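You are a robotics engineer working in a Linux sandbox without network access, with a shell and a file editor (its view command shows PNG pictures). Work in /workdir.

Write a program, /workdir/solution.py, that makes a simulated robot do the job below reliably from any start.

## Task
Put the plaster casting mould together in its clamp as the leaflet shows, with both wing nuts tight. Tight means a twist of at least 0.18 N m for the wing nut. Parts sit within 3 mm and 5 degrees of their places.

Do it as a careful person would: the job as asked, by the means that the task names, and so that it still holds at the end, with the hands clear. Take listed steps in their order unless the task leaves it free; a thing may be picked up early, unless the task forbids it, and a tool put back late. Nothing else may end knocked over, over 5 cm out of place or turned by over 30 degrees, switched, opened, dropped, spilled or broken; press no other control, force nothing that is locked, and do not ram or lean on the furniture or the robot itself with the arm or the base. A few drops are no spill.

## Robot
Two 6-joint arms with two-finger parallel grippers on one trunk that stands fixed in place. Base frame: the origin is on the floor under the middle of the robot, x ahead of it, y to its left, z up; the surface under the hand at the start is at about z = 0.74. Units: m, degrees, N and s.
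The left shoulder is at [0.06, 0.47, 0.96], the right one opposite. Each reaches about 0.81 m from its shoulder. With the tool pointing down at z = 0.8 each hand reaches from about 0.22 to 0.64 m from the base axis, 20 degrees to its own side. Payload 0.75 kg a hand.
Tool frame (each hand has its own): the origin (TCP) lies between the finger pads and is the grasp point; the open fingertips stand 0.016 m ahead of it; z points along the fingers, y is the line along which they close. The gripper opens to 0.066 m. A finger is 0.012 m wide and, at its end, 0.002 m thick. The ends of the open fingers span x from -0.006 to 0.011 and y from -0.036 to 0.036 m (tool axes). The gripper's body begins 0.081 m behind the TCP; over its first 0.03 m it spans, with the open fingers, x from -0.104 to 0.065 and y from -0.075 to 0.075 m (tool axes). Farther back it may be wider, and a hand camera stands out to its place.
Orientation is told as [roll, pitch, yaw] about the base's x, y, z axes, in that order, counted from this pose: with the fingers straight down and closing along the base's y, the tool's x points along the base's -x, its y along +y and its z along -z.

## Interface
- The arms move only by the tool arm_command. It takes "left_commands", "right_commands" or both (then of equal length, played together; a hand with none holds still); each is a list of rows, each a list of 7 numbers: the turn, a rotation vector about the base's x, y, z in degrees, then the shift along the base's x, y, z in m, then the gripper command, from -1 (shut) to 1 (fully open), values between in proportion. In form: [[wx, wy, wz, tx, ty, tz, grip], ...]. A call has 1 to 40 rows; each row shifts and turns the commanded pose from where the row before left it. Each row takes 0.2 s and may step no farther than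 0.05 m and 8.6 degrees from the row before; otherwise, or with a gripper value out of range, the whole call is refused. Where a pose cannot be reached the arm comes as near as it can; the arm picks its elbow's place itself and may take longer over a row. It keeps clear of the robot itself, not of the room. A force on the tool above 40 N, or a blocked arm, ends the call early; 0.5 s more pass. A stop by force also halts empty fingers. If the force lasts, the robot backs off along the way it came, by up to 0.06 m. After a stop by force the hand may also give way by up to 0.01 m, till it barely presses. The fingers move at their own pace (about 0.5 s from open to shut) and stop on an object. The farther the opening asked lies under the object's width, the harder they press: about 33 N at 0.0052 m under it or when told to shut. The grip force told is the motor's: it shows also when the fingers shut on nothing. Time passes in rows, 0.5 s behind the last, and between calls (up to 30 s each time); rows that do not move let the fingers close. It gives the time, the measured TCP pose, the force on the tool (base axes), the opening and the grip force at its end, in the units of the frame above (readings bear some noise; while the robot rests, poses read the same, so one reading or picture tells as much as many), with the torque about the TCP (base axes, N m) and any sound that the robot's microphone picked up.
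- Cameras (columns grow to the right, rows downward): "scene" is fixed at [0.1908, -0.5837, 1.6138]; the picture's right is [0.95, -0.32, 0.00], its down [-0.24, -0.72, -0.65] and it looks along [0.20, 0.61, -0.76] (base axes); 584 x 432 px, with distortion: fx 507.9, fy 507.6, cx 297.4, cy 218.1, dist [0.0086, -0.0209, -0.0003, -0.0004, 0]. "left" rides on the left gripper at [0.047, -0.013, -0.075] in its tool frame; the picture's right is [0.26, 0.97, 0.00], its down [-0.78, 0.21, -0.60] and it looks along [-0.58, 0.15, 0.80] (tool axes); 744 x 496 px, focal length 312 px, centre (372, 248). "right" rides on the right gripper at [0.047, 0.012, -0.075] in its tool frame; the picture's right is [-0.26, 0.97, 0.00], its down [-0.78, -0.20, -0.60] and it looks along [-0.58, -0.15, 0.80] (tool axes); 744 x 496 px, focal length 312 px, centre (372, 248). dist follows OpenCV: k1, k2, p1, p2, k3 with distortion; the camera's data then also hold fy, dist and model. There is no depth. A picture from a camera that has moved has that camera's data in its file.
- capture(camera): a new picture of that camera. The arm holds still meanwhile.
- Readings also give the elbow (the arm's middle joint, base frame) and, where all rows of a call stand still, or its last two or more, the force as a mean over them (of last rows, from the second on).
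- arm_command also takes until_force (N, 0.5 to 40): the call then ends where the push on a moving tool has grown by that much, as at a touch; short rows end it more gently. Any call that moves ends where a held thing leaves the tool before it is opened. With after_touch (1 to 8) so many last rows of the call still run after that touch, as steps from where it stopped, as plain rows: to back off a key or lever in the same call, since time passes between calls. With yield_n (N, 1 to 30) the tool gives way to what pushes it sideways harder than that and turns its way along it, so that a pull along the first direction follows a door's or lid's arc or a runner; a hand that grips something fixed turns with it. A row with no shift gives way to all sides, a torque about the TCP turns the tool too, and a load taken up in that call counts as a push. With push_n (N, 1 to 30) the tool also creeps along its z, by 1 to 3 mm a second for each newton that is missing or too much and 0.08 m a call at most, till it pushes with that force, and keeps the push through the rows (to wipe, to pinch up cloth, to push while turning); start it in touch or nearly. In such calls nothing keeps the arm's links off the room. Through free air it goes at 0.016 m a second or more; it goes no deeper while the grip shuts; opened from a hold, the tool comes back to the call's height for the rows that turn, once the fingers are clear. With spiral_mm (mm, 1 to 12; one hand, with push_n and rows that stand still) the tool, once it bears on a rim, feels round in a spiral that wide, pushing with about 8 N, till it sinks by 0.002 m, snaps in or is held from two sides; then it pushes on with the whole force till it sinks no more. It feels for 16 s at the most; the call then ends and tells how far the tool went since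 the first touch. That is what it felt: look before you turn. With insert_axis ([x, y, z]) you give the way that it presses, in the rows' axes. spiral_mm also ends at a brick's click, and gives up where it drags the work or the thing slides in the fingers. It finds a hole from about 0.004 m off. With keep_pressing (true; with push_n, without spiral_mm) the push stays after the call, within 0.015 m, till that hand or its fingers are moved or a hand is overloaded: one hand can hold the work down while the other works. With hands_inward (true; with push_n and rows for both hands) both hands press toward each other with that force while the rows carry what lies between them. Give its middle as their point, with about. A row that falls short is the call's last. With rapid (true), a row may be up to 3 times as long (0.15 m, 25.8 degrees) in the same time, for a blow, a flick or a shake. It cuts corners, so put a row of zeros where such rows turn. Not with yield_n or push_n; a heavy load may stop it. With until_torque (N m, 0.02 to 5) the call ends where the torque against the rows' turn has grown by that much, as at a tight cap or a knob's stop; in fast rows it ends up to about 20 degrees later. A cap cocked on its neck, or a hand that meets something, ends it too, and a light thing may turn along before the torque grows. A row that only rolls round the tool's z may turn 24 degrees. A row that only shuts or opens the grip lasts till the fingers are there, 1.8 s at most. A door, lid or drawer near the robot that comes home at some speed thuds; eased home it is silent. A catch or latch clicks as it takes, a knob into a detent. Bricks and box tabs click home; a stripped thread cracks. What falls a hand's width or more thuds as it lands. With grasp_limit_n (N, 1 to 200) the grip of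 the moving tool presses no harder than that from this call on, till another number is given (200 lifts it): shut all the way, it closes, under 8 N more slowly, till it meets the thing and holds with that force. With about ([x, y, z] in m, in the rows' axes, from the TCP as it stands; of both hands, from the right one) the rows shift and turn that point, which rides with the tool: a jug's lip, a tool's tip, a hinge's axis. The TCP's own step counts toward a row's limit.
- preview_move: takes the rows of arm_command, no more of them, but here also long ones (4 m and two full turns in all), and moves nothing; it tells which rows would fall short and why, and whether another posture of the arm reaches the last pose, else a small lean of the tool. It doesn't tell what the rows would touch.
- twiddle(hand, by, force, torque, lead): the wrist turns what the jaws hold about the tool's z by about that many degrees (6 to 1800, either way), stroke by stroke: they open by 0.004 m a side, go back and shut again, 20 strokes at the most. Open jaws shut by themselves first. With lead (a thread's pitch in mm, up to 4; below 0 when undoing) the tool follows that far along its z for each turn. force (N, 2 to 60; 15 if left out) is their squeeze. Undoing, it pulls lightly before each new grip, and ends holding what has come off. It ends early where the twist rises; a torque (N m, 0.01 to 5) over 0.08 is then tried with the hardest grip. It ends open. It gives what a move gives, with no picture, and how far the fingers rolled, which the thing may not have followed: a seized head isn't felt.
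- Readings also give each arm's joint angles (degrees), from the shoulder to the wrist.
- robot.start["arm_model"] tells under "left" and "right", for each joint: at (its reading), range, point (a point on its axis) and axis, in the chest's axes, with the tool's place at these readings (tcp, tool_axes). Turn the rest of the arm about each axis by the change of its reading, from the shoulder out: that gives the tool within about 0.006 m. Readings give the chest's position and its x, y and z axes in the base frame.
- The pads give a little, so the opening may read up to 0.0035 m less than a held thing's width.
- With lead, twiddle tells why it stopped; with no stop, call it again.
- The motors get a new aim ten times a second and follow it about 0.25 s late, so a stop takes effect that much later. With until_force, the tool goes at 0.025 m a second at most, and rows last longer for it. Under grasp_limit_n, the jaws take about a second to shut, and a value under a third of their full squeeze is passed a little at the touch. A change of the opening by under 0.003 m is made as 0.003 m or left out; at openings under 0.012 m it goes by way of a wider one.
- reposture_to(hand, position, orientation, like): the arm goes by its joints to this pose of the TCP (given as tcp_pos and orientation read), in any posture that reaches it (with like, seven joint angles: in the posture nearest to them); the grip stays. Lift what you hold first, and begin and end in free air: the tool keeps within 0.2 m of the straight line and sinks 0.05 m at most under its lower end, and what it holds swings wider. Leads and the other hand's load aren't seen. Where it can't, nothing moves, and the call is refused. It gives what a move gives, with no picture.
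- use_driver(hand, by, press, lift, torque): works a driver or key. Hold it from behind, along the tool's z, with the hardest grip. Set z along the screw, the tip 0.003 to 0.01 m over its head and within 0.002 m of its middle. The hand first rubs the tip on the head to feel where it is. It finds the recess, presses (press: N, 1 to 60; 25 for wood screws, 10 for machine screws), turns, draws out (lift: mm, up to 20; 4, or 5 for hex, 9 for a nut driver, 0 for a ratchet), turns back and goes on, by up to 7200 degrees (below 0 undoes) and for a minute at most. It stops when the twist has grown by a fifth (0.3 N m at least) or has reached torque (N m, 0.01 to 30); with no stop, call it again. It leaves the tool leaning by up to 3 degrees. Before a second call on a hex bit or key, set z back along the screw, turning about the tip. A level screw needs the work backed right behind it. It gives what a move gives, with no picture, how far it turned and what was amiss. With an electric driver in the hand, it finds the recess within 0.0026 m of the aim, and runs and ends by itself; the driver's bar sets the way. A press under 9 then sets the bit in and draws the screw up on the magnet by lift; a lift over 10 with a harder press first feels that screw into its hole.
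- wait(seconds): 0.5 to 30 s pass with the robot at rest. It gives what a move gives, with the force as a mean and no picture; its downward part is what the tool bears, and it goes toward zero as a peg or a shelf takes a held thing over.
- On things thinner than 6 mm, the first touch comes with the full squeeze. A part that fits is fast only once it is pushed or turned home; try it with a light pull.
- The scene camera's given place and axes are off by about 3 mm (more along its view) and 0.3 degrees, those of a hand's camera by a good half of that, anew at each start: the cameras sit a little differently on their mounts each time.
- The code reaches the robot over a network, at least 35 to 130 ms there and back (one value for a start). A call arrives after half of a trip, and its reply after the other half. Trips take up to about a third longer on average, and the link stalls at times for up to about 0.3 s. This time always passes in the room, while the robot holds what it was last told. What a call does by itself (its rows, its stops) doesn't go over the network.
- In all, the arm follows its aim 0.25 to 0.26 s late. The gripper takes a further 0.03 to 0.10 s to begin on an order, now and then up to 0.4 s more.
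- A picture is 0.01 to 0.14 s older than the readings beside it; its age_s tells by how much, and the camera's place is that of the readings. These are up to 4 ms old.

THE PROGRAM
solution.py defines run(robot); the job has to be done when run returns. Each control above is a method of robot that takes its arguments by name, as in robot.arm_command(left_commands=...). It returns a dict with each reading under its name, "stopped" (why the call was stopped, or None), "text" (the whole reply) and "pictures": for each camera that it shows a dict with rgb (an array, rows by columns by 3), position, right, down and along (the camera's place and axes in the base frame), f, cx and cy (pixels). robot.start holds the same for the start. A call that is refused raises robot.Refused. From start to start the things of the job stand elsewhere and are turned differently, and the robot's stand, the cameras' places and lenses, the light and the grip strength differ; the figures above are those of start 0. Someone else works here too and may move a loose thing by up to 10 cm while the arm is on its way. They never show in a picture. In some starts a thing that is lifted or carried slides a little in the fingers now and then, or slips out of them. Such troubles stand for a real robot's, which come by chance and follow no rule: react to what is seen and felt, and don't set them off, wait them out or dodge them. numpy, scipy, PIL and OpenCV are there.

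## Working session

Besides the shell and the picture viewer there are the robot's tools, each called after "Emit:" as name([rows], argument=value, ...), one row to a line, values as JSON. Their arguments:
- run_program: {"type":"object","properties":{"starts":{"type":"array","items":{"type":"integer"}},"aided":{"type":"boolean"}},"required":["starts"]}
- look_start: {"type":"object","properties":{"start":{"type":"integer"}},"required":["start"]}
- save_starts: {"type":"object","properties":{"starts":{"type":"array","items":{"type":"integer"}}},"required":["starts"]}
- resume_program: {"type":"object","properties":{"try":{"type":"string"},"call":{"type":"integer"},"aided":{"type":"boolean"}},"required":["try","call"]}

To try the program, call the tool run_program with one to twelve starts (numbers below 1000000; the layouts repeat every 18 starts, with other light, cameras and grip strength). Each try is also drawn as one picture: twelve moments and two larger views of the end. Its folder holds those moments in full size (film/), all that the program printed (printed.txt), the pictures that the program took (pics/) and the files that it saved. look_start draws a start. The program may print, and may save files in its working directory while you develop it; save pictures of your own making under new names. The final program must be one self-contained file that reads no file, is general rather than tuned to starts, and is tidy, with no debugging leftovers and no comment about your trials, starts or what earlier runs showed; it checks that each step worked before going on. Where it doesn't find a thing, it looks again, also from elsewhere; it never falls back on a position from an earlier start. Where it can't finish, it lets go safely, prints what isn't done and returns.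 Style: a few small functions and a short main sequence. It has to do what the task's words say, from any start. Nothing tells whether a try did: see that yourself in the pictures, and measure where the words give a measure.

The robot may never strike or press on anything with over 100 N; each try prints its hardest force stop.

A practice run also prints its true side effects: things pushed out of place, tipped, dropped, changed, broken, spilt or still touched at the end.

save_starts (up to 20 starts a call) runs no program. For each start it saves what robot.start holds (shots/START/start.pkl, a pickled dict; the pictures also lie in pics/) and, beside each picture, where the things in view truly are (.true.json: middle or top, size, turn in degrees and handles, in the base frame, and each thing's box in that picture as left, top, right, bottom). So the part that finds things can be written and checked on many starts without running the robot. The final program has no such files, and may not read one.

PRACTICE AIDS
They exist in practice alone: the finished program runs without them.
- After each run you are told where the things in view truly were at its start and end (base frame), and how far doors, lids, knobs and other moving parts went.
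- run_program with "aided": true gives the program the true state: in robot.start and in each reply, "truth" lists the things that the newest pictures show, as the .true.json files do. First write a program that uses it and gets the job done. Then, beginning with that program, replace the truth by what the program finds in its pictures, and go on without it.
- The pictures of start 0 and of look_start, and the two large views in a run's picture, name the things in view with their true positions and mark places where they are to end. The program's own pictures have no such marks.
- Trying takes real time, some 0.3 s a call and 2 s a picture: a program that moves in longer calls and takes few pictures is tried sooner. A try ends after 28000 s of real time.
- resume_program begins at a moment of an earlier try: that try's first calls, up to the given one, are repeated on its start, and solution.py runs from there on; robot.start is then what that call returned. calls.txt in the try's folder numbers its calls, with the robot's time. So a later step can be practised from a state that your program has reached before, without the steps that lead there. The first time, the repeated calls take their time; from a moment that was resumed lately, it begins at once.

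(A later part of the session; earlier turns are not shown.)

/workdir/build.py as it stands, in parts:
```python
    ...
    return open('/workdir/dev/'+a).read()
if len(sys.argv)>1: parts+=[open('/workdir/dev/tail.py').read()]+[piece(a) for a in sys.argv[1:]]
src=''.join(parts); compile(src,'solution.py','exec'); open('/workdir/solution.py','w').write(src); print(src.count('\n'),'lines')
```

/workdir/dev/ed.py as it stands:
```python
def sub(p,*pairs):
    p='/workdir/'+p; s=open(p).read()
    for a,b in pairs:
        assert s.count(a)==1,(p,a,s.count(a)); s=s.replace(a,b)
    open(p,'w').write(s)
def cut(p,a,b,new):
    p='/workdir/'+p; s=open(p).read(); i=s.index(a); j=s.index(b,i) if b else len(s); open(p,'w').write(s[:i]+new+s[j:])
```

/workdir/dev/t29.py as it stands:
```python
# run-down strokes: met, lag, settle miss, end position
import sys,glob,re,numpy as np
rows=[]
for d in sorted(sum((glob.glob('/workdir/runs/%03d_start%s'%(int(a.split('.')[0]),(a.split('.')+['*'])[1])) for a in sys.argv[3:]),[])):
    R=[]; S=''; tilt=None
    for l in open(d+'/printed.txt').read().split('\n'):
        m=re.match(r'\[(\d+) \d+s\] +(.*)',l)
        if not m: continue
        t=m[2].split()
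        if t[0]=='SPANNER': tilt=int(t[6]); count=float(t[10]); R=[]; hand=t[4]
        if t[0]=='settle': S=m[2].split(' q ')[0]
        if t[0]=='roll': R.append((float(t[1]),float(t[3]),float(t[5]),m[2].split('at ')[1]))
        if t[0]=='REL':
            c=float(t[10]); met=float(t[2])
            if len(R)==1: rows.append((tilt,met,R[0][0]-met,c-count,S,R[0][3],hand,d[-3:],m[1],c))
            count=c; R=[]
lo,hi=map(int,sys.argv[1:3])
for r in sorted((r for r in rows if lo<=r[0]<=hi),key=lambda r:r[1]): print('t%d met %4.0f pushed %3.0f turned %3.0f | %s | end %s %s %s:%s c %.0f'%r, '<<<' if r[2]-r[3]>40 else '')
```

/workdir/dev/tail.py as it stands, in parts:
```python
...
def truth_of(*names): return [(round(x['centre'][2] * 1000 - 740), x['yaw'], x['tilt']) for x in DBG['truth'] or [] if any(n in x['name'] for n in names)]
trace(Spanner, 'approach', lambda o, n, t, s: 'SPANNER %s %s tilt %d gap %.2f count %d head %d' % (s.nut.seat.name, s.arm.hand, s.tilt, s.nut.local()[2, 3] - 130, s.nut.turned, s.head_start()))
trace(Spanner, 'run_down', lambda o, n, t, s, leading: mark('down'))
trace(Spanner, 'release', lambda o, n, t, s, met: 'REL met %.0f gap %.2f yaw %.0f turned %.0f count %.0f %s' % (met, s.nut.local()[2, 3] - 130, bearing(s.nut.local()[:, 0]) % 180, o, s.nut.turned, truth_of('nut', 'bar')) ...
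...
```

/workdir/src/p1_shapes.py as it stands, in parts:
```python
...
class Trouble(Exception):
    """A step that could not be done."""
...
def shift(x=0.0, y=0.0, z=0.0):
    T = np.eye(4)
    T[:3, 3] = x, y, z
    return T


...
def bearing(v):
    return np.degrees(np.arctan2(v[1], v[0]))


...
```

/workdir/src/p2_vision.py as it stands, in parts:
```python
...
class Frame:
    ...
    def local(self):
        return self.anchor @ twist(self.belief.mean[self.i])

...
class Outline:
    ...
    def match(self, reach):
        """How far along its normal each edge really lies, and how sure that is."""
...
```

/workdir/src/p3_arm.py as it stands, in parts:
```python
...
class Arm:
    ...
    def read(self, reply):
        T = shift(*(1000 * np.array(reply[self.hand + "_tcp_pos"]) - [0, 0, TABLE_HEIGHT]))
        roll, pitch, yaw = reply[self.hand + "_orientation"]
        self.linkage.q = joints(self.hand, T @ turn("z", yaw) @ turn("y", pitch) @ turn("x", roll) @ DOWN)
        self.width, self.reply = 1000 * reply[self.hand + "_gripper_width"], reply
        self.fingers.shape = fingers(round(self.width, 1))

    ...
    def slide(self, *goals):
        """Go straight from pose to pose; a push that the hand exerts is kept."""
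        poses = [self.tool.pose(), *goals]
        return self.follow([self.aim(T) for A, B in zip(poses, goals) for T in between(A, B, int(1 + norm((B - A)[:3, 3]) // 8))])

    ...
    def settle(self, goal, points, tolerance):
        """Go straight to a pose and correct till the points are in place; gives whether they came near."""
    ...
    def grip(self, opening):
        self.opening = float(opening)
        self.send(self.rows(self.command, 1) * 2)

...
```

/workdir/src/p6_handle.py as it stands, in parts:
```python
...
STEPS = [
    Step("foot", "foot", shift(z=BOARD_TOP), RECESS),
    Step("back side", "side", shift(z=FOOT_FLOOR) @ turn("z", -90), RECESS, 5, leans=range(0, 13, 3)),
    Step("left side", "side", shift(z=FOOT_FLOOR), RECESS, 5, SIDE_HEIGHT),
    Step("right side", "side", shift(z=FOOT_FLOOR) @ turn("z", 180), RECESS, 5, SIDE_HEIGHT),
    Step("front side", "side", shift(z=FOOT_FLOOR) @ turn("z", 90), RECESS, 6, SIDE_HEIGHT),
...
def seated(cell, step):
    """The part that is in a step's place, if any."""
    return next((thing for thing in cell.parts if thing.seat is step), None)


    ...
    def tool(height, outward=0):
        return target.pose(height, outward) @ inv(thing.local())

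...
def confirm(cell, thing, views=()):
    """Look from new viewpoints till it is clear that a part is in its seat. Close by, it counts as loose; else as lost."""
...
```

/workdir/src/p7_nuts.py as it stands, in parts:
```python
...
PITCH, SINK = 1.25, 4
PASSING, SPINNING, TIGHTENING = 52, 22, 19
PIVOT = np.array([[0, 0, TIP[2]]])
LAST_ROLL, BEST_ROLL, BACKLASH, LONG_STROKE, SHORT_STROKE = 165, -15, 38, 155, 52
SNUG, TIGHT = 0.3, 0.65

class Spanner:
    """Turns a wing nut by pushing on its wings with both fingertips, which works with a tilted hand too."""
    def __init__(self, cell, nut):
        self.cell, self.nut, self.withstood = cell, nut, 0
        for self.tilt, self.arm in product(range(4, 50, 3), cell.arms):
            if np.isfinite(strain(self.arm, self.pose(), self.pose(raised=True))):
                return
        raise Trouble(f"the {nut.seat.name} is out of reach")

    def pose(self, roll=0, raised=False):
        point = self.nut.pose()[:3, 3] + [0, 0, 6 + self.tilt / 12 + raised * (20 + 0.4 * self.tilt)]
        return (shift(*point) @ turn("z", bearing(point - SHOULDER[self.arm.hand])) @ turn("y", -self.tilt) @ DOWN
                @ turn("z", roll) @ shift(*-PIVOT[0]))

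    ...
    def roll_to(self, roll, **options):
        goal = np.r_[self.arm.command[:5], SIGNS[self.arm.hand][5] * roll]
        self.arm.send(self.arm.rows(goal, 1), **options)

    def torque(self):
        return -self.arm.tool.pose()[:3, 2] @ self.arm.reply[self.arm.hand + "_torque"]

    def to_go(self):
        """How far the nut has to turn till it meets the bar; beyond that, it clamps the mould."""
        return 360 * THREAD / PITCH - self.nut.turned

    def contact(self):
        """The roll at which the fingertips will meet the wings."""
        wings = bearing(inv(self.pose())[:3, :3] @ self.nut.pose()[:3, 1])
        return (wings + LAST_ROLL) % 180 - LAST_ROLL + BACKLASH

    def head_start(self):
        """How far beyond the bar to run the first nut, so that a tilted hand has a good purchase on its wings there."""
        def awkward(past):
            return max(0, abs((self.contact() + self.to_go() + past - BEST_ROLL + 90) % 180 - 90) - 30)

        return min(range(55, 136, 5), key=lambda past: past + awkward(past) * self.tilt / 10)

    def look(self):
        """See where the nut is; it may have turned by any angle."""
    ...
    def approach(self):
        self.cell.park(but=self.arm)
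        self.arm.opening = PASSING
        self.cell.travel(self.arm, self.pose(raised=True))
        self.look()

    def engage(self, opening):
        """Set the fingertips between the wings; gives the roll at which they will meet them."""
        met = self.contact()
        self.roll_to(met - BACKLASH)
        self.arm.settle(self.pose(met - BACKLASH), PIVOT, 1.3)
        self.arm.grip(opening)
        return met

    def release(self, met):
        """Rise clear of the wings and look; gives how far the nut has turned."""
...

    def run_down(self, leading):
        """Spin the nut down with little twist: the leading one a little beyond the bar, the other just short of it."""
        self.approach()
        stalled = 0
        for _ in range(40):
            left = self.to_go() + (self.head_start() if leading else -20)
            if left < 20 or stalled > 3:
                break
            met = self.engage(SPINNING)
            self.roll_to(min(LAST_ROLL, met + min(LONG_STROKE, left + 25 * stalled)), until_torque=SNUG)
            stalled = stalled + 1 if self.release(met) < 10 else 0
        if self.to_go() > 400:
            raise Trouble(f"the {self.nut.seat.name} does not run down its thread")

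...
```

```bash
cd /workdir/dev; python t29.py 21 40 70 | cut -c1-150
```

```text
t34 met -127 pushed 155 turned  55 | settle 4 calls miss [-0.4  0.5  0.7] max 0.7 | end [-1.9 -3.4 19.5] left 151:516 c 335 <<<
t34 met -126 pushed 156 turned  40 | settle 2 calls miss [-0.2 -0.6 -0.3] max 0.6 | end [ 2.   0.8 12.8] left 169:714 c 1941 <<<
t31 met -126 pushed 154 turned  54 | settle 4 calls miss [-0.1 -0.3 -3.1] max 1.1 | end [ 5.3 -4.5 16. ] right 181:632 c 1422 <<<
t31 met -125 pushed 154 turned  22 | settle 1 calls miss [ 0.5 -0.7 -0.4] max 0.9 | end [-1.   0.4  9.2] right 145:681 c 1031 <<<
t31 met -124 pushed 155 turned 112 | settle 2 calls miss [-0.1  0.   1.4] max 0.5 | end [-0.5  8.4 18.1] right 145:711 c 1482 <<<
t31 met -123 pushed 154 turned  34 | settle 2 calls miss [-0.9  0.3 -0.3] max 1.0 | end [-2.3  1.2  5.9] right 181:572 c 865 <<<
t31 met -120 pushed 154 turned  71 | settle 6 calls miss [-0.2  0.7  3.5] max 1.4 | end [ 1.5  1.1 23.6] right 181:650 c 1625 <<<
t31 met -119 pushed 155 turned  87 | settle 5 calls miss [-0.  -0.1 -0.1] max 0.1 | end [-2.5  7.3 16.4] right 145:737 c 1822 <<<
t34 met -119 pushed 155 turned   1 | settle 1 calls miss [-0.7 -0.3 -1.5] max 0.9 | end [2.8 3.  9.5] left 169:566 c 647 <<<
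t34 met -119 pushed 156 turned  75 | settle 1 calls miss [-0.1  0.7 -2.7] max 1.2 | end [ 7.6  4.8 17. ] left 169:572 c 722 <<<
t34 met -118 pushed 155 turned  40 | settle 4 calls miss [-0.   0.7 -0.8] max 0.8 | end [ 0.5  0.1 12.9] left 151:556 c 688 <<<
t34 met -117 pushed 155 turned  10 | settle 3 calls miss [-0.3 -0.6  1.9] max 1.0 | end [ 8.7 -2.7 17.8] left 169:523 c 298 <<<
t31 met -116 pushed 154 turned 136 | settle 3 calls miss [-0.3  0.5  2.5] max 1.1 | end [ 6.   4.3 22.3] right 145:637 c 433 
t31 met -116 pushed 154 turned  69 | settle 5 calls miss [ 0.1 -0.9  2.5] max 1.3 | end [-4.7  5.9 15.3] right 181:616 c 1266 <<<
t28 met -114 pushed 155 turned  96 | settle 4 calls miss [ 0.9 -0.4  1.4] max 1.2 | end [ 0.1  8.3 15.2] right 163:591 c 216 <<<
t34 met -111 pushed 155 turned  10 | settle 3 calls miss [ 0.9 -0.7  2.9] max 1.5 | end [ 1.4  3.8 14.3] left 151:487 c 124 <<<
t28 met -111 pushed 153 turned  41 | settle 1 calls miss [-0.7 -0.2 -2.7] max 1.2 | end [-0.5  3.2 11. ] right 163:637 c 883 <<<
t31 met -110 pushed 155 turned 107 | settle 2 calls miss [ 0.5 -0.   3.3] max 1.3 | end [-2.4  6.7 16.9] right 145:658 c 769 <<<
t34 met -110 pushed 154 turned   4 | settle 2 calls miss [ 0.  -0.6  2.5] max 1.0 | end [ 2.9  5.2 15. ] left 151:594 c 1018 <<<
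t31 met -110 pushed 154 turned   3 | settle 4 calls miss [0.5 0.5 1.2] max 0.8 | end [-2.6  1.2  7.2] right 181:665 c 1746 <<<
t34 met -109 pushed 154 turned   2 | settle 2 calls miss [ 0.2 -1.1  1.7] max 1.3 | end [ 3.5 -2.8 19.6] left 151:623 c 1197 <<<
t34 met -109 pushed 155 turned   6 | settle 2 calls miss [ 0.4  0.3 -0.7] max 0.5 | end [ 0.  -0.8 10.7] left 169:543 c 481 <<<
t34 met -109 pushed 155 turned 107 | settle 2 calls miss [-0.9 -0.8 -0.2] max 1.3 | end [ 7.3  2.3 18. ] left 169:681 c 1662 <<<
t34 met -108 pushed 154 turned 143 | settle 3 calls miss [1.  0.2 2.2] max 1.2 | end [ 3.6 -7.4 23.1] left 151:631 c 1340 
t34 met -107 pushed 155 turned  27 | settle 3 calls miss [-0.3 -0.   0.1] max 0.3 | end [ 2.3 -0.8 18.2] left 151:602 c 1045 <<<
t34 met -107 pushed 155 turned  75 | settle 2 calls miss [-0.1 -1.2  1.9] max 1.3 | end [ 6.   2.4 16.7] left 169:697 c 1812 <<<
t31 met -107 pushed 154 turned  13 | settle 3 calls miss [0.9 0.2 2.3] max 1.2 | end [ 1.1  1.8 12.2] right 181:673 c 1759 <<<
t34 met -106 pushed 156 turned  55 | settle 1 calls miss [ 0.1  0.2 -2. ] max 0.7 | end [ 3.1 -0.  16.4] left 169:529 c 353 <<<
t34 met -104 pushed 154 turned 107 | settle 4 calls miss [ 0.1 -0.4  0.7] max 0.4 | end [ 4.6 -4.1 20.3] left 151:579 c 947 <<<
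t34 met -104 pushed 156 turned  83 | settle 4 calls miss [0.2 0.6 2. ] max 1.0 | end [ 3.5  3.4 16.6] left 169:552 c 564 <<<
t31 met -101 pushed 155 turned 114 | settle 5 calls miss [-1.5 -0.6 -1.7] max 1.7 | end [ 9.6 -8.  14.5] right 145:691 c 1145 <<<
t28 met -101 pushed 154 turned  14 | settle 2 calls miss [-0.3  0.5  0.1] max 0.6 | end [ 5.  -5.   9.4] right 163:661 c 1046 <<<
t34 met -100 pushed 155 turned  23 | settle 2 calls miss [ 0.2 -0.1  2.1] max 0.8 | end [ 2.2  3.1 16. ] left 151:494 c 147 <<<
t34 met -100 pushed 155 turned   3 | settle 2 calls miss [ 0.3  0.5 -0.3] max 0.6 | end [2.  3.3 7.8] left 169:635 c 1207 <<<
t31 met -100 pushed 153 turned  93 | settle 5 calls miss [0.4 1.7 1.1] max 1.8 | end [ 1.9  1.8 23.2] right 181:544 c 585 <<<
t31 met  -97 pushed 154 turned 137 | settle 4 calls miss [ 1.3 -0.3  2.6] max 1.6 | end [ 9.5  2.9 22.3] right 145:753 c 2072 
t28 met  -97 pushed 154 turned  57 | settle 4 calls miss [-0.8 -0.2 -2. ] max 1.1 | end [ 3.5 -0.2 22.6] right 163:719 c 1633 <<<
t34 met  -96 pushed 106 turned 104 | settle 1 calls miss [-0.7  0.8 -0.4] max 1.0 | end [-1.9 -2.6  4.2] left 151:707 c 2212 
t34 met  -96 pushed 155 turned  53 | settle 5 calls miss [-1.5  0.7 -1.4] max 1.7 | end [ 5.3  6.1 15.1] left 169:645 c 1260 <<<
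t31 met  -95 pushed 154 turned 107 | settle 3 calls miss [0.7 0.4 2. ] max 1.1 | end [ 9.9 -7.7 23.3] right 181:687 c 1864 <<<
t31 met  -93 pushed 154 turned  -2 | settle 1 calls miss [ 0.6 -0.5 -2.1] max 1.0 | end [-3.9  0.1  7. ] right 181:679 c 1757 <<<
t34 met  -92 pushed 157 turned 156 | settle 5 calls miss [ 1.2 -0.1  7.3] max 2.8 | end [-1.1 -3.  25.3] left 151:547 c 648 
t28 met  -92 pushed 155 turned 115 | settle 3 calls miss [0.8 0.2 1.4] max 0.9 | end [ 8.1 -7.4 17. ] right 163:736 c 1876 
t34 met  -89 pushed 155 turned  34 | settle 2 calls miss [-1.1 -0.2 -1.4] max 1.2 | end [2.6 3.1 8.3] left 169:610 c 1069 <<<
t34 met  -88 pushed  77 turned  83 | settle 4 calls miss [ 1.1  1.7 -0.1] max 2.0 | end [ 9.4  3.  16.8] left 151:683 c 1839 
t34 met  -88 pushed 155 turned  48 | settle 2 calls miss [0.1 0.3 0.5] max 0.4 | end [ 3.5  1.8 12.8] left 169:660 c 1444 <<<
t31 met  -88 pushed 155 turned  62 | settle 3 calls miss [ 0.5 -0.3  3.5] max 1.4 | end [ 0.3  3.  18.6] right 181:559 c 747 <<<
t31 met  -88 pushed 154 turned  14 | settle 4 calls miss [-0.9 -0.1  0.2] max 0.9 | end [ 4.8  0.4 22.1] right 181:581 c 879 <<<
t28 met  -87 pushed 153 turned   2 | settle 3 calls miss [ 0.2  0.8 -1.1] max 0.9 | end [ 4.1 -3.8 20.5] right 163:669 c 1048 <<<
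t28 met  -85 pushed 154 turned 121 | settle 3 calls miss [0.1 0.4 2.4] max 1.0 | end [ 8.9  3.7 20.1] right 163:677 c 1169 
t34 met  -83 pushed 155 turned 121 | settle 8 calls miss [ 0.3 -0.3  0.4] max 0.5 | end [-3.6 -9.1 24. ] left 169:727 c 2062 
t34 met  -80 pushed 154 turned  97 | settle 2 calls miss [ 0.1 -0.4 -2.2] max 0.9 | end [ 3.3 -5.4 23.3] left 151:609 c 1142 <<<
t34 met  -78 pushed 154 turned  39 | settle 1 calls miss [0.8 0.8 0.9] max 1.2 | end [ 2.5  3.6 16.4] left 151:500 c 186 <<<
t34 met  -78 pushed 155 turned 105 | settle 2 calls miss [-0.1  0.2 -1.7] max 0.6 | end [ 3.2 -5.1 23.4] left 151:563 c 793 <<<
t31 met  -74 pushed 153 turned  90 | settle 3 calls miss [-0.4 -0.3 -0. ] max 0.5 | end [ 12.3 -14.4  10.6] right 181:589 c 969 <<<
t31 met  -72 pushed 154 turned 134 | settle 2 calls miss [0.2 0.7 3.2] max 1.3 | end [ 1.1 -0.4  3.9] right 145:727 c 1735 
t34 met  -71 pushed 155 turned 117 | settle 4 calls miss [-0.5  0.9 -1.9] max 1.2 | end [ -2.2 -11.2  23.8] left 151:525 c 452 
t28 met  -71 pushed 154 turned  24 | settle 3 calls miss [ 0.5 -0.6  2.5] max 1.1 | end [-2.4  2.2  5.4] right 163:645 c 907 <<<
t31 met  -71 pushed 153 turned 132 | settle 2 calls miss [ 1.1 -2.7 -0.7] max 2.9 | end [-0.7 -0.1  3.5] right 181:639 c 1554 
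t31 met  -70 pushed 155 turned 125 | settle 1 calls miss [-0.5  1.1  0.6] max 1.2 | end [11.5 -2.6 18.9] right 145:675 c 1009 
t34 met  -70 pushed  79 turned  81 | settle 2 calls miss [ 0.   3.3 -4.4] max 3.6 | end [ 8.2 -1.6 19.9] left 169:748 c 2216 
t31 met  -69 pushed 153 turned  84 | settle 4 calls miss [0.6 0.3 3.2] max 1.3 | end [ 11.1 -17.1   1. ] right 181:704 c 2049 <<<
t34 met  -64 pushed 154 turned 145 | settle 3 calls miss [ 0.3  1.7 -3.6] max 2.2 | end [-3.  -3.6 12.1] left 151:701 c 2108 
t28 met  -64 pushed 154 turned  67 | settle 2 calls miss [-0.1 -0.5 -1.9] max 0.8 | end [-8.6  9.3 14. ] right 163:749 c 2038 <<<
t28 met  -61 pushed  60 turned  51 | settle 4 calls miss [-0.8  0.8 -2.1] max 1.4 | end [ 2.7  3.  18.1] right 163:767 c 2206 
t34 met  -59 pushed 155 turned  81 | settle 6 calls miss [-1.9 -1.6 -1.7] max 2.6 | end [-8.1 -5.8  6.7] left 169:621 c 1150 <<<
t34 met  -58 pushed   3 turned  30 | settle 6 calls miss [-1.1  1.  -2.9] max 1.8 | end [-5.6 -3.9  3.7] left 151:662 c 1641 
t28 met  -58 pushed 154 turned 124 | settle 3 calls miss [-0.4 -0.1  0.9] max 0.5 | end [-1.5  4.8 -1.5] right 163:631 c 842 
t28 met  -58 pushed 154 turned  75 | settle 2 calls miss [ 0.9 -0.  -3. ] max 1.3 | end [  8.7 -11.2   1.1] right 163:698 c 1513 <<<
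t31 met  -57 pushed 155 turned 111 | settle 1 calls miss [ 0.4 -0.1 -2.3] max 0.9 | end [11.  -3.  19.6] right 145:704 c 1370 <<<
t31 met  -57 pushed 153 turned 119 | settle 4 calls miss [ 1.1 -0.6  1.2] max 1.3 | end [-2.3  1.3  2.3] right 181:606 c 1197 
t31 met  -56 pushed 155 turned 104 | settle 2 calls miss [0.4 0.9 2.3] max 1.3 | end [-5.7  4.   2. ] right 145:614 c 104 <<<
t28 met  -56 pushed 154 turned 120 | settle 3 calls miss [0.5 0.  2.6] max 1.1 | end [-1.6  3.2 -0.4] right 163:582 c 120 
t34 met  -56 pushed 155 turned 122 | settle 2 calls miss [ 0.8  0.1 -0.8] max 0.9 | end [0.3 3.5 7. ] left 169:536 c 475 
t31 met  -56 pushed 154 turned  89 | settle 2 calls miss [ 0.5 -0.4 -1.2] max 0.8 | end [ 6.1  2.  21.5] right 181:507 c 89 <<<
t31 met  -55 pushed 154 turned 121 | settle 2 calls miss [ 0.6 -1.1  1. ] max 1.3 | end [ 9.7 -4.9 17.8] right 145:651 c 662 
t31 met  -55 pushed  54 turned  54 | settle 3 calls miss [-1.8  0.5 -1.8] max 2.0 | end [ 0.2 -2.4  1.5] right 145:768 c 2214 
t31 met  -54 pushed 154 turned 115 | settle 2 calls miss [0.6 0.9 1.2] max 1.1 | end [10.5 -5.6 16.7] right 145:629 c 297 
t31 met  -54 pushed  52 turned  54 | settle 2 calls miss [ 1.4 -3.2 -2.9] max 3.7 | end [-0.8  8.4 16.3] right 181:718 c 2216 
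t28 met  -52 pushed 154 turned  77 | settle 2 calls miss [ 0.8  0.8 -0.8] max 1.1 | end [ 6.4  4.8 19.1] right 163:606 c 442 <<<
t31 met  -52 pushed 153 turned 118 | settle 1 calls miss [ 0.2 -0.6 -2.3] max 1.0 | end [-2.6  0.9  4.2] right 181:656 c 1743 
t34 met  -51 pushed 155 turned  86 | settle 1 calls miss [-0.3 -0.2 -2.6] max 1.0 | end [ 4.4 -4.8 22.4] left 151:644 c 1525 <<<
t31 met  -51 pushed 154 turned 126 | settle 3 calls miss [-0.1  0.2  1.8] max 0.7 | end [-1.7  1.3  3. ] right 181:534 c 492 
t31 met  -51 pushed 154 turned 102 | settle 2 calls miss [-0.7  0.2 -1. ] max 0.8 | end [-4.7  6.1  4.4] right 181:623 c 1368 <<<
t34 met  -50 pushed 155 turned  94 | settle 1 calls miss [-0.2  0.4 -2.4] max 1.0 | end [-4.4 -0.   6. ] left 151:472 c 94 <<<
t28 met  -50 pushed 153 turned 125 | settle 4 calls miss [-0.1 -0.7 -1.1] max 0.8 | end [ 7.6 -4.9 13.6] right 163:654 c 1032 
t34 met  -50 pushed 155 turned  93 | settle 2 calls miss [-0.4  0.9 -2.3] max 1.2 | end [-1.2  3.4  5.7] left 169:499 c 93 <<<
t34 met  -50 pushed 155 turned  96 | settle 3 calls miss [-2.5 -1.7 -1.8] max 3.1 | end [6.  7.1 5. ] left 169:596 c 995 <<<
t34 met  -50 pushed 155 turned 136 | settle 3 calls miss [ 0.2  0.9 -3.1] max 1.4 | end [-3.  -1.3 12.4] left 169:653 c 1396 
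t34 met  -48 pushed 155 turned  97 | settle 3 calls miss [-0.7  1.1 -1.3] max 1.3 | end [2.  6.5 5.3] left 169:580 c 819 <<<
t34 met  -47 pushed 155 turned  93 | settle 2 calls miss [-0.4  0.4 -4.4] max 1.6 | end [2.  4.4 6. ] left 169:667 c 1537 <<<
t34 met  -45 pushed 154 turned  94 | settle 2 calls miss [0.6 0.5 0.2] max 0.8 | end [1.1 6.1 6.9] left 151:507 c 280 <<<
t28 met  -44 pushed  99 turned 128 | settle 3 calls miss [ 0.2 -0.8 -1.5] max 1.0 | end [ 3.8 -3.5  7.2] right 163:728 c 1761 
t34 met  -40 pushed 155 turned  89 | settle 5 calls miss [-0.   1.2 -5. ] max 2.1 | end [-2.2  1.7  5.2] left 169:707 c 1901 <<<
t31 met  -37 pushed 155 turned 113 | settle 2 calls miss [-2.3  2.6 -3.4] max 3.6 | end [-3.7  3.9  5.9] right 145:744 c 1935 <<<
t34 met  -32 pushed 154 turned 115 | settle 6 calls miss [ 0.4  2.  -2.2] max 2.2 | end [4.7 3.4 2.8] left 151:673 c 1756 
t31 met  -32 pushed 153 turned  84 | settle 1 calls miss [-0.6  0.5 -1.5] max 0.9 | end [-3.5 -1.1  5.9] right 181:565 c 831 <<<
t28 met  -30 pushed 154 turned 149 | settle 1 calls miss [ 0.3 -0.2 -0.6] max 0.4 | end [2.4 0.3 7.9] right 163:691 c 1438 
t34 met  -29 pushed 155 turned  82 | settle 3 calls miss [ 0.7 -0.5 -1.8] max 1.1 | end [2.6 7.6 5.9] left 169:560 c 646 <<<
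t34 met  -26 pushed 154 turned  81 | settle 3 calls miss [ 0.6  0.4 -0.2] max 0.7 | end [6.4 5.6 7. ] left 169:515 c 288 <<<
t28 met  -25 pushed 154 turned 144 | settle 3 calls miss [ 0.9  0.2 -0.2] max 0.9 | end [-0.2  4.3  5.6] right 163:623 c 718 
t28 met  -23 pushed 153 turned 149 | settle 3 calls miss [-0.4 -0.2 -0.9] max 0.5 | end [ 1.4 -0.6  6.2] right 163:599 c 365 
t31 met  -23 pushed 154 turned 148 | settle 5 calls miss [-0.2  1.   1.7] max 1.2 | end [ 0.6 -0.8  7. ] right 181:526 c 366 
t31 met  -19 pushed 155 turned 119 | settle 4 calls miss [ 0.8 -0.4 -0.6] max 0.9 | end [-2.5  4.   4.4] right 145:720 c 1601 
t34 met  -16 pushed 155 turned 124 | settle 5 calls miss [ 0.2  2.4 -3.6] max 2.7 | end [4.5 3.3 6.8] left 151:693 c 1963 
t31 met  -15 pushed 153 turned 100 | settle 2 calls miss [ 0.2 -0.2 -0.2] max 0.3 | end [-5.  10.3  4.8] right 181:551 c 685 <<<
t31 met  -12 pushed 155 turned 115 | settle 6 calls miss [ 0.8 -0.8  1.6] max 1.3 | end [-2.1  7.   5.3] right 145:669 c 884 
t34 met  -12 pushed 155 turned  75 | settle 4 calls miss [ 0.4 -0.3 -4.4] max 1.6 | end [3.7 5.6 8.6] left 169:690 c 1737 <<<
t34 met   -8 pushed 154 turned  67 | settle 3 calls miss [-1.1 -0.1 -1.8] max 1.3 | end [7.2 7.3 8.3] left 151:587 c 1014 <<<
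t28 met   -2 pushed 155 turned 117 | settle 4 calls miss [0.4 0.4 2.1] max 1.0 | end [-6.3  3.7  8.7] right 163:758 c 2155 
t31 met    3 pushed 154 turned 101 | settle 3 calls miss [1.1 0.4 2.3] max 1.4 | end [ 23.7 -30.5   9.5] right 181:695 c 1965 <<<
t31 met    4 pushed 154 turned 114 | settle 2 calls miss [-0.1 -1.   0.1] max 1.0 | end [-2.1  8.3  7.9] right 145:698 c 1259 
t34 met    8 pushed 155 turned  53 | settle 2 calls miss [0.4 1.1 0.3] max 1.2 | end [9.3 5.9 9.6] left 151:616 c 1195 <<<
t31 met    8 pushed 154 turned 109 | settle 3 calls miss [-1.1  0.1 -1.3] max 1.2 | end [-1.1  8.   7.8] right 181:597 c 1078 <<<
t31 met    9 pushed 154 turned 113 | settle 2 calls miss [0.2 0.2 1.2] max 0.5 | end [-1.   9.9  8.1] right 181:711 c 2162 <<<
t31 met   14 pushed 151 turned 108 | settle 2 calls miss [ 0.4 -0.4  1.7] max 0.8 | end [-5.6  6.2  7.7] right 145:644 c 541 <<<
t28 met   14 pushed 150 turned  63 | settle 7 calls miss [ 0.4 -0.7  0.5] max 0.9 | end [-3.5 11.4 10. ] right 163:710 c 1576 <<<
t28 met   17 pushed 148 turned  95 | settle 1 calls miss [ 0.5 -1.   1.1] max 1.2 | end [-4.6  7.2 10. ] right 163:742 c 1971 <<<
t34 met   18 pushed 147 turned  54 | settle 2 calls miss [0.5 0.8 0.9] max 1.0 | end [11.9  9.3 10.8] left 169:628 c 1204 <<<
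t34 met   20 pushed 144 turned  47 | settle 2 calls miss [-0.2  0.2  1.3] max 0.5 | end [13.7  5.7  9.6] left 151:570 c 840 <<<
t28 met   24 pushed 141 turned 132 | settle 4 calls miss [ 0.5  0.1 -1.9] max 0.8 | end [ 1.3 -1.6 11.1] right 163:615 c 574 
t34 met   29 pushed 135 turned  99 | settle 2 calls miss [ 0.2 -0.5 -2.2] max 0.9 | end [ 4.3  5.3 10.8] left 151:638 c 1439 
t28 met   31 pushed 134 turned 120 | settle 3 calls miss [-1.2 -0.4  1.5] max 1.4 | end [-1.4  4.1 11.6] right 163:685 c 1289 
t34 met   31 pushed 133 turned   3 | settle 2 calls miss [ 0.7 -0.5  2.5] max 1.2 | end [-4.1 -1.5 10.8] left 169:734 c 2065 <<<
t31 met   31 pushed 133 turned 129 | settle 4 calls miss [-0.6  0.4 -0.6] max 0.8 | end [ 1.2 -1.9 12.1] right 181:516 c 218 
t31 met   35 pushed 130 turned  88 | settle 2 calls miss [-0.1  0.   3.4] max 1.2 | end [-4.4  6.5 10.7] right 145:760 c 2160 <<<
t34 met   35 pushed 129 turned  86 | settle 1 calls miss [ 0.3  0.2 -1.8] max 0.7 | end [4.7 4.8 9.8] left 151:650 c 1611 <<<
t34 met   35 pushed 130 turned  70 | settle 2 calls miss [0.7 0.4 2.7] max 1.2 | end [ 6.3  4.3 10. ] left 169:741 c 2135 <<<
t34 met   44 pushed 120 turned  40 | settle 5 calls miss [1.  1.2 1.8] max 1.7 | end [0.1 5.2 8.5] left 151:536 c 492 <<<
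t34 met   45 pushed 120 turned 114 | settle 3 calls miss [-0.6  0.6 -0.8] max 0.9 | end [ 3.9 -0.  12.2] left 169:507 c 207 
t34 met   46 pushed 118 turned  20 | settle 2 calls miss [-0.3 -0.1 -0.6] max 0.4 | end [5.8 8.7 7.2] left 151:479 c 114 <<<
t34 met   47 pushed 118 turned  40 | settle 2 calls miss [ 0.1 -0.1  0.6] max 0.2 | end [6.5 4.6 9.9] left 169:603 c 1035 <<<
t31 met   49 pushed 116 turned  78 | settle 3 calls miss [-0.4 -0.4  2.4] max 1.0 | end [-4.   5.4  9.1] right 145:622 c 182 
t34 met   50 pushed 115 turned  18 | settle 2 calls miss [1.1 0.6 1. ] max 1.3 | end [ 4.2  4.8 10.7] left 169:674 c 1555 <<<
t34 met   52 pushed 112 turned  80 | settle 3 calls miss [-1.  -0.8 -0.8] max 1.3 | end [ 6.6  4.6 10.2] left 169:588 c 899 
```

```bash
cd /workdir/dev; cat > t30.py <<'EOF'
# torque profiles of the tightening strokes
import sys,glob,re,numpy as np
for d in sorted(sum((glob.glob('/workdir/runs/%03d_start%s'%(int(a.split('.')[0]),(a.split('.')+['*'])[1])) for a in sys.argv[1:]),[])):
    R=[]; C={}; print(d)
    for l in open(d+'/printed.txt').read().split('\n'):
        m=re.match(r'\[(\d+) \d+s\] +(.*)',l)
        if not m: continue
        t=m[2].split()
        if t[0]=='SPANNER': tilt=int(t[6]); count=float(t[10]); R=[]; s=t[1][0]
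        if t[0]=='roll': R.append(float(t[3]))
        if t[0]=='REL':
            c=float(t[10])
            if len(R)>1: print('  %s t%-2d other %4.0f  %4.0f->%4.0f  '%(s,tilt,C.get('lr'[s=='l'],0),count,c),' '.join('%3.0f'%(100*x) for x in R))
            count=C[s]=c; R=[]
EOF
python t30.py 70.134 70.135 70.136 70.137 70.139 70.143 70.138 69.122 69.124 69.126 69.128 69.130 69.131 69.132
```

```text
/workdir/runs/069_start122
  r t4  other 2128  2127->2171     8   9   9   8   7  12  11  11  11  18  22
  l t4  other 2171  2127->2172     9   9   3  10  17  18  18  19  25  27  28
  r t4  other 2172  2170->2200     4   7  15  28  33  36  43  53  58  71
  l t4  other 2200  2171->2208     7  16  28  41  47  49  51  55  59  51  65
/workdir/runs/069_start124
  r t4  other 2134  2138->2183    10  10  12  14  14  18  10  22  20  23  26
  l t4  other 2183  2133->2182    11  16  11  13  17  16  18  17  22  14  24
  r t4  other 2182  2183->2198    22  18  50  58  65  68
  l t4  other 2198  2182->2219    16  16  17  23  27  51  64  62  44  73
/workdir/runs/069_start126
  r t4  other 2134  2128->2180    10  12  15  10  17  15  16  19  22  25  26
  l t4  other 2180  2134->2188    12  17  23  18  18  17  21  18  21  19  16
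  r t4  other 2188  2179->2200    12  18  19  46  56  65  58  78
  l t4  other 2200  2188->2229    20  29  52  58  62  43  44  56  45  51  79
/workdir/runs/069_start128
  r t4  other 2130  2129->2181     3   9  11   3  12  11  14  18  16  23  18
  l t4  other 2181  2130->2180     7  15  13  20  21  26  24  26  32  32  35
  r t4  other 2180  2180->2196     9  19  41  52  57  66
  l t4  other 2196  2179->2182    20 -13
  r t4  other 2182  2195->2204    11  13  56  64  83
  l t4  other 2204  2181->2200     5  11  33  49  57  58  66
/workdir/runs/069_start130
  r t4  other 2135  2132->2177     2  11   9  13  13  13  20  15  17
  l t4  other 2177  2134->2192    12  18  24  22  28  27  31  31  38  40  45
  r t4  other 2192  2177->2211    27  45  50  55  59  55  67
  l t4  other 2211  2191->2206    33  68
/workdir/runs/069_start131
  r t4  other 2132  2129->2182    12  10  16  14  21  26  25  27  21  15  18
  l t4  other 2182  2132->2176    12  10  17  15  17  19  22  24  27  30  29
  r t4  other 2176  2181->2220    15  27  27  38  44  49  54  60  62  41  73
  l t4  other 2220  2176->2197    11  21  53  56  58  56  68
/workdir/runs/069_start132
  r t4  other 2131  2133->2184     9  10   7  10  11  12  11   9   3  12  15
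  l t4  other 2184  2131->2192     8  19  25  28  24  16  12  15  11  12  11
  r t4  other 2192  2183->2229    16   9  26  27  28  31  40  38  49  51  24
  l t4  other 2229  2191->2236    12  24  27  33  33  36  39  46  42  49  52
  r t4  other 2236  2228->2230    28  34  81
  l t4  other 2230  2236->2251     8  56  55  63  69
/workdir/runs/070_start134
  r t4  other 2208  2126->2179    12   6  13  15  17  17  18  19  16  19  20  14  23  25
  l t19 other 2179  2207->2218    14  21  21  31  44  56  64  66
  r t4  other 2218  2178->2199    16  28  23  47  53  58  38  64  66
  l t19 other 2199  2217->2259    17  24  23  17  22  23  22  24  24  30  33  31  38  32
  r t4  other 2259  2198->2222    14  17  14  59  62  64  64  55  59  66
  l t19 other 2222  2259->2293     9   9  31  29  38  38  23  37  33  37  25  36  42  41
  r t4  other 2293  2221->2222    14  11  20  68
  l t19 other 2222  2293->2303    18  17   5  21  12 244
/workdir/runs/070_start135
  r t4  other 2209  2132->2184     7  29  28  32  34  33  35  39  39  45  42  47  49  58
  l t13 other 2184  2209->2210    57   4   6   9   9  10  12  13   8   9  10   6   9   9
  r t4  other 2210  2183->2205    30  29  48  49  55  61  62  73
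  l t13 other 2205  2209->2211    17  30  47  97
  r t4  other 2211  2204->2206    25  31  66
/workdir/runs/070_start136
  l t4  other 2248  2127->2168    23  16  24  40  38  41  43  48  53  56  56  64  63  69
  r t13 other 2168  2248->2249    24  32  46  84
  l t4  other 2249  2168->2171    11  20  39  67
/workdir/runs/070_start137
  r t4  other 2207  2129->2185    21  17  22  21  25  19  19  17  20  21  25  23  18  20
  l t4  other 2185  2207->2217    10  60  59  65
  r t4  other 2217  2184->2196    28  38  51  48  62  66
/workdir/runs/070_start138
  r t4  other 2227  2124->2174     8   8   5  12   8  11  10  11  14   9  10  11  13  12
  l t16 other 2174  2227->2241    11  10  13   9  15  13  12   7  10   8   4   5   9  10
  r t4  other 2241  2173->2220     2   7   5   8  12  12  13  12  15  16  19  16  20  20
  l t16 other 2220  2240->2293    14  12  11  16  13  15  14   5   7  18  11   1  15  15
  r t4  other 2293  2219->2258     5  13  17  22  29  35  38  39  40  43  47  41  46  53
  l t16 other 2258  2293->2338    12  17  18  21  19  17  25  24  24  30  19  29  39  36
  r t4  other 2338  2257->2261     7   8  21  32  55  74
  l t16 other 2261  2337->2380    16  11  17  25  -7  21  40  46  49  56  60  63  61  60
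  r t4  other 2380  2261->2269     6  18  24  25  25  26  81
  l t16 other 2269  2380->2385     8  10  11  21  21  50  69
/workdir/runs/070_start139
  l t4  other 2243  2124->2160     9  10  17  34  40  43  40  47  49  52  51  53  77
  r t13 other 2160  2243->2244    18  11  21  35  66
  l t4  other 2244  2159->2159    12  20  25  76
/workdir/runs/070_start143
  l t4  other 2209  2126->2168     2  10  16  24  24  25  21  25  29  31  33  38  33  35
  r t19 other 2168  2208->2247    25  33  24  19  21  21  23  21  27  21  25  28  31  34
  l t4  other 2247  2168->2176    15  16  34  58  65  68
  r t19 other 2176  2246->2285     3   1  16  29  28  32  29  31  29  31  39  34  34  36
  l t4  other 2285  2176->2178    13  14  29  41  78
  r t19 other 2178  2284->2316    13  11  14  25  29  31  40  35  29  36  35  55  38  51
  l t4  other 2316  2177->2179    10  15  19  72
  r t19 other 2179  2315->2315    11  19  50  65
```

```bash
cd /workdir/dev; python - <<'EOF'
from ed import *
sub('src/p7_nuts.py',
("LAST_ROLL, BEST_ROLL, BACKLASH, LONG_STROKE, SHORT_STROKE = 165, -15, 38, 155, 52\nSNUG, TIGHT = 0.3, 0.65",
 "LAST_ROLL, BACKLASH, LONG_STROKE, SHORT_STROKE = 165, 38, 155, 52\nSNUG, TIGHT = 0.3, 0.68"),
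('''    def contact(self):
        """The roll at which the fingertips will meet the wings."""
        wings = bearing(inv(self.pose())[:3, :3] @ self.nut.pose()[:3, 1])
        return (wings + LAST_ROLL) % 180 - LAST_ROLL + BACKLASH

    def head_start(self):
        """How far beyond the bar to run the first nut, so that a tilted hand has a good purchase on its wings there."""
        def awkward(past):
            return max(0, abs((self.contact() + self.to_go() + past - BEST_ROLL + 90) % 180 - 90) - 30)

        return min(range(55, 136, 5), key=lambda past: past + awkward(past) * self.tilt / 10)

''',''),
('''        met = self.contact()
        self.roll_to(met - BACKLASH)
        self.arm.settle(self.pose(met - BACKLASH), PIVOT, 1.3)
        self.arm.grip(opening)
        return met
''','''        wings = bearing(inv(self.pose())[:3, :3] @ self.nut.pose()[:3, 1])
        first = (wings + LAST_ROLL) % 180 - LAST_ROLL
        self.roll_to(first)
        self.arm.settle(self.pose(first), PIVOT, 1.3)
        self.arm.grip(opening)
        return first + BACKLASH
'''),
("self.cell, self.nut, self.withstood = cell, nut, 0","self.cell, self.nut, self.stays, self.resists = cell, nut, False, False"),
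('''    def torque(self):
        return -self.arm.tool.pose()[:3, 2] @ self.arm.reply[self.arm.hand + "_torque"]
''','''    def torque(self):
        return -self.arm.tool.pose()[:3, 2] @ self.arm.reply[self.arm.hand + "_torque"]

    def stopped_by(self, cause):
        return cause in (self.arm.reply["stopped"] or "")
'''))
cut('src/p7_nuts.py','    def run_down(',None,'''    def run_down(self, spare):
        """Spin the nut down till it has only spare left to go, or till it bears on the bar and won't go on."""
        self.approach()
        stalled = 0
        for _ in range(45):
            if self.to_go() < spare + 25 or stalled > 3 and self.to_go() < -30:
                return
            met = self.engage(SPINNING)
            self.roll_to(min(LAST_ROLL, met + min(LONG_STROKE, self.to_go() - spare + 25 * stalled)), until_torque=SNUG)
            snug = self.stopped_by("torque")
            stalled = stalled + 1 + 3 * snug if abs(self.release(met)) < 15 or snug else 0
        if self.to_go() > 400:
            raise Trouble(f"the {self.nut.seat.name} does not run down its thread")

    def tighten(self):
        """Make one short stroke in small steps, and note how the nut stands up to it. A tilted hand feels less."""
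        self.approach()
        met = self.engage(TIGHTENING)
        self.arm.slide(shift(z=-SINK) @ self.arm.tool.pose())
        for roll in np.arange(met, met + SHORT_STROKE + 1, 4):
            self.roll_to(roll)
            self.resists = self.torque() > TIGHT - self.tilt / 100
            if self.resists or self.stopped_by("force"):
                break
        self.stays = self.release(met) < 15

    def holds(self):
        """A tilted hand may slip off the wings short of the full twist; then the nut must be well beyond the bar."""
        return self.stays and self.to_go() < (10 if self.resists else -40)


def fasten(cell):
    """Run both nuts down and tighten them by turns; gives whether both hold.

    The nut that is harder to reach goes home first, while the other is just near enough to keep the bar from tipping.
    A much tilted hand may knock it half a turn back unseen, so it then goes on till the nut is felt to bear.
    """
    near, far = sorted((Spanner(cell, seated(cell, step)) for step in STEPS[-2:]), key=lambda spanner: spanner.tilt)
    try:
        for spanner, spare in ((near, 220), (far, -60 - 180 * (far.tilt > 14)), (near, 0)):
            spanner.run_down(spare)
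        for spanner in [near, far] * 7:
            spanner.tighten()
            if near.holds() and far.holds() and (near.resists or far.resists):
                return True
    except Trouble as trouble:
        print(f"Trying again, since {trouble}.")
        confirm(cell, spanner.nut)
    return False
''')
sub('dev/tail.py',(" head %d' % (s.nut.seat.name, s.arm.hand, s.tilt, s.nut.local()[2, 3] - 130, s.nut.turned, s.head_start())","' % (s.nut.seat.name, s.arm.hand, s.tilt, s.nut.local()[2, 3] - 130, s.nut.turned)"),
("lambda o, n, t, s, leading: mark","lambda o, n, t, s, spare: mark"))
EOF
ls; cat ev.py | head -40; ls ../runs/070_start145 | grep mark
```

```text
bundle.py
cmp.py
drop.py
e1.py
e10.py
e11.py
e12.py
e13.py
e14.py
e15.py
e16.py
e17.py
e18.py
e19.py
e2.py
e20.py
e21.py
e22.py
e23.py
e24.py
e25.py
e26.py
e27.py
e28.py
e29.py
e3.py
e30.py
e31.py
e32.py
e4.py
e5.py
e6.py
e7.py
e8.py
e9.py
ed.py
ev.py
feat.py
feat2.py
feat3.py
full.py
g1.py
lg.sh
lib.py
log.py
relook.py
replay.py
rp.sh
show.py
sim2.py
sim3.py
sim4.py
t1.py
t10.py
t11.py
t12.py
t13.py
t14.py
t15.py
t16.py
t17.py
t18.py
t19.py
t2.py
t20.py
t21.py
t22.py
t23.py
t24.py
t25.py
t26.py
t27.py
t28.py
t29.py
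t3.py
t30.py
t4.py
t5.py
t6.py
t7.py
t8.py
t9.py
tail.py
tr.py
import sys,glob,re
# compact events per run: ev.py RUN[.START]
r=sys.argv[1].split('.')
for d in sorted(glob.glob('/workdir/runs/%03d_start%s'%(int(r[0]),r[1] if len(r)>1 else '*'))):
    try: L=open(d+'/printed.txt').read().split('\n')
    except OSError: continue
    out=[]; hs=[]; rel=0; last=''
    for l in L:
        m=re.match(r'\[(\d+) (\d+)s\] +(.*)',l)
        if not m:
            if l.strip() and not l.strip().startswith(('~','^')): out.append('\n  !! '+l.strip()[:150]+'\n ')
            continue
        t=re.sub(r'\s+',' ',m[3]).replace('[ ','[').replace(' ]',']')
        if t.startswith('look'): last=t.split()[1]
        elif t.startswith('PICK'): p=t.split(); hs=[]; out.append('| %s#%s %s %s %s'%(m[1],last,p[1],p[2][0],'/'.join(x for x in p[3:7] if x not in('s0','l0'))))
        elif t.startswith('held'):
            o=re.search(r'off \[(.*?)\]',t)
            if o: hs.append('%.0f'%float(o[1].split()[2]))
        elif t.startswith('PLACED'): out.append('(%s)%s'%(','.join(hs[2:]),' UNSEATED'*('UNSEATED' in t))); hs=[]
        elif t.startswith('PLACE'): out.append('*' if 'spot' in t else ''); hs=[]
        elif t.startswith('STOPPED') and 'left the tool' not in t: out.append('[%s STOP %s]'%(m[1],re.sub(r'STOPPED stopped in row \d+ |; the comm.*|the |\(.*?\)','',t)[:60]))
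        elif t.startswith('TEXT'): out.append('[%s %s]'%(m[1],t[5:70]))
        elif t.startswith('SPANNER'): p=t.split(); out.append('| %s %s-nut %s t%s g%s:'%(m[1],p[1][0],p[4][0],p[6],p[8]))
        elif t.startswith('REL'): out.append(t.split()[10] if 'count' in t else t.split()[4][:-1])
        elif t.split()[0] in ('DROP','RESCUE','RESCUED','ROLL','SHOVE','NO'): out.append('\n     %s#%s %s'%(m[1],last,t))
        elif t.startswith('MARK surv'): out.append('survey %s'%m[1])
        elif t.startswith('real'): out.append(t)
    print('==',d.split('/')[-1],' '.join(x for x in out if x))
mark_114.pkl
mark_132.pkl
mark_157.pkl
mark_177.pkl
mark_199.pkl
mark_232.pkl
mark_251.pkl
mark_277.pkl
mark_302.pkl
mark_339.pkl
mark_36.pkl
mark_364.pkl
mark_402.pkl
mark_441.pkl
mark_476.pkl
mark_532.pkl
mark_564.pkl
mark_604.pkl
mark_768.pkl
mark_805.pkl
mark_809.pkl
mark_90.pkl
mark_926.pkl
mark_996.pkl
```

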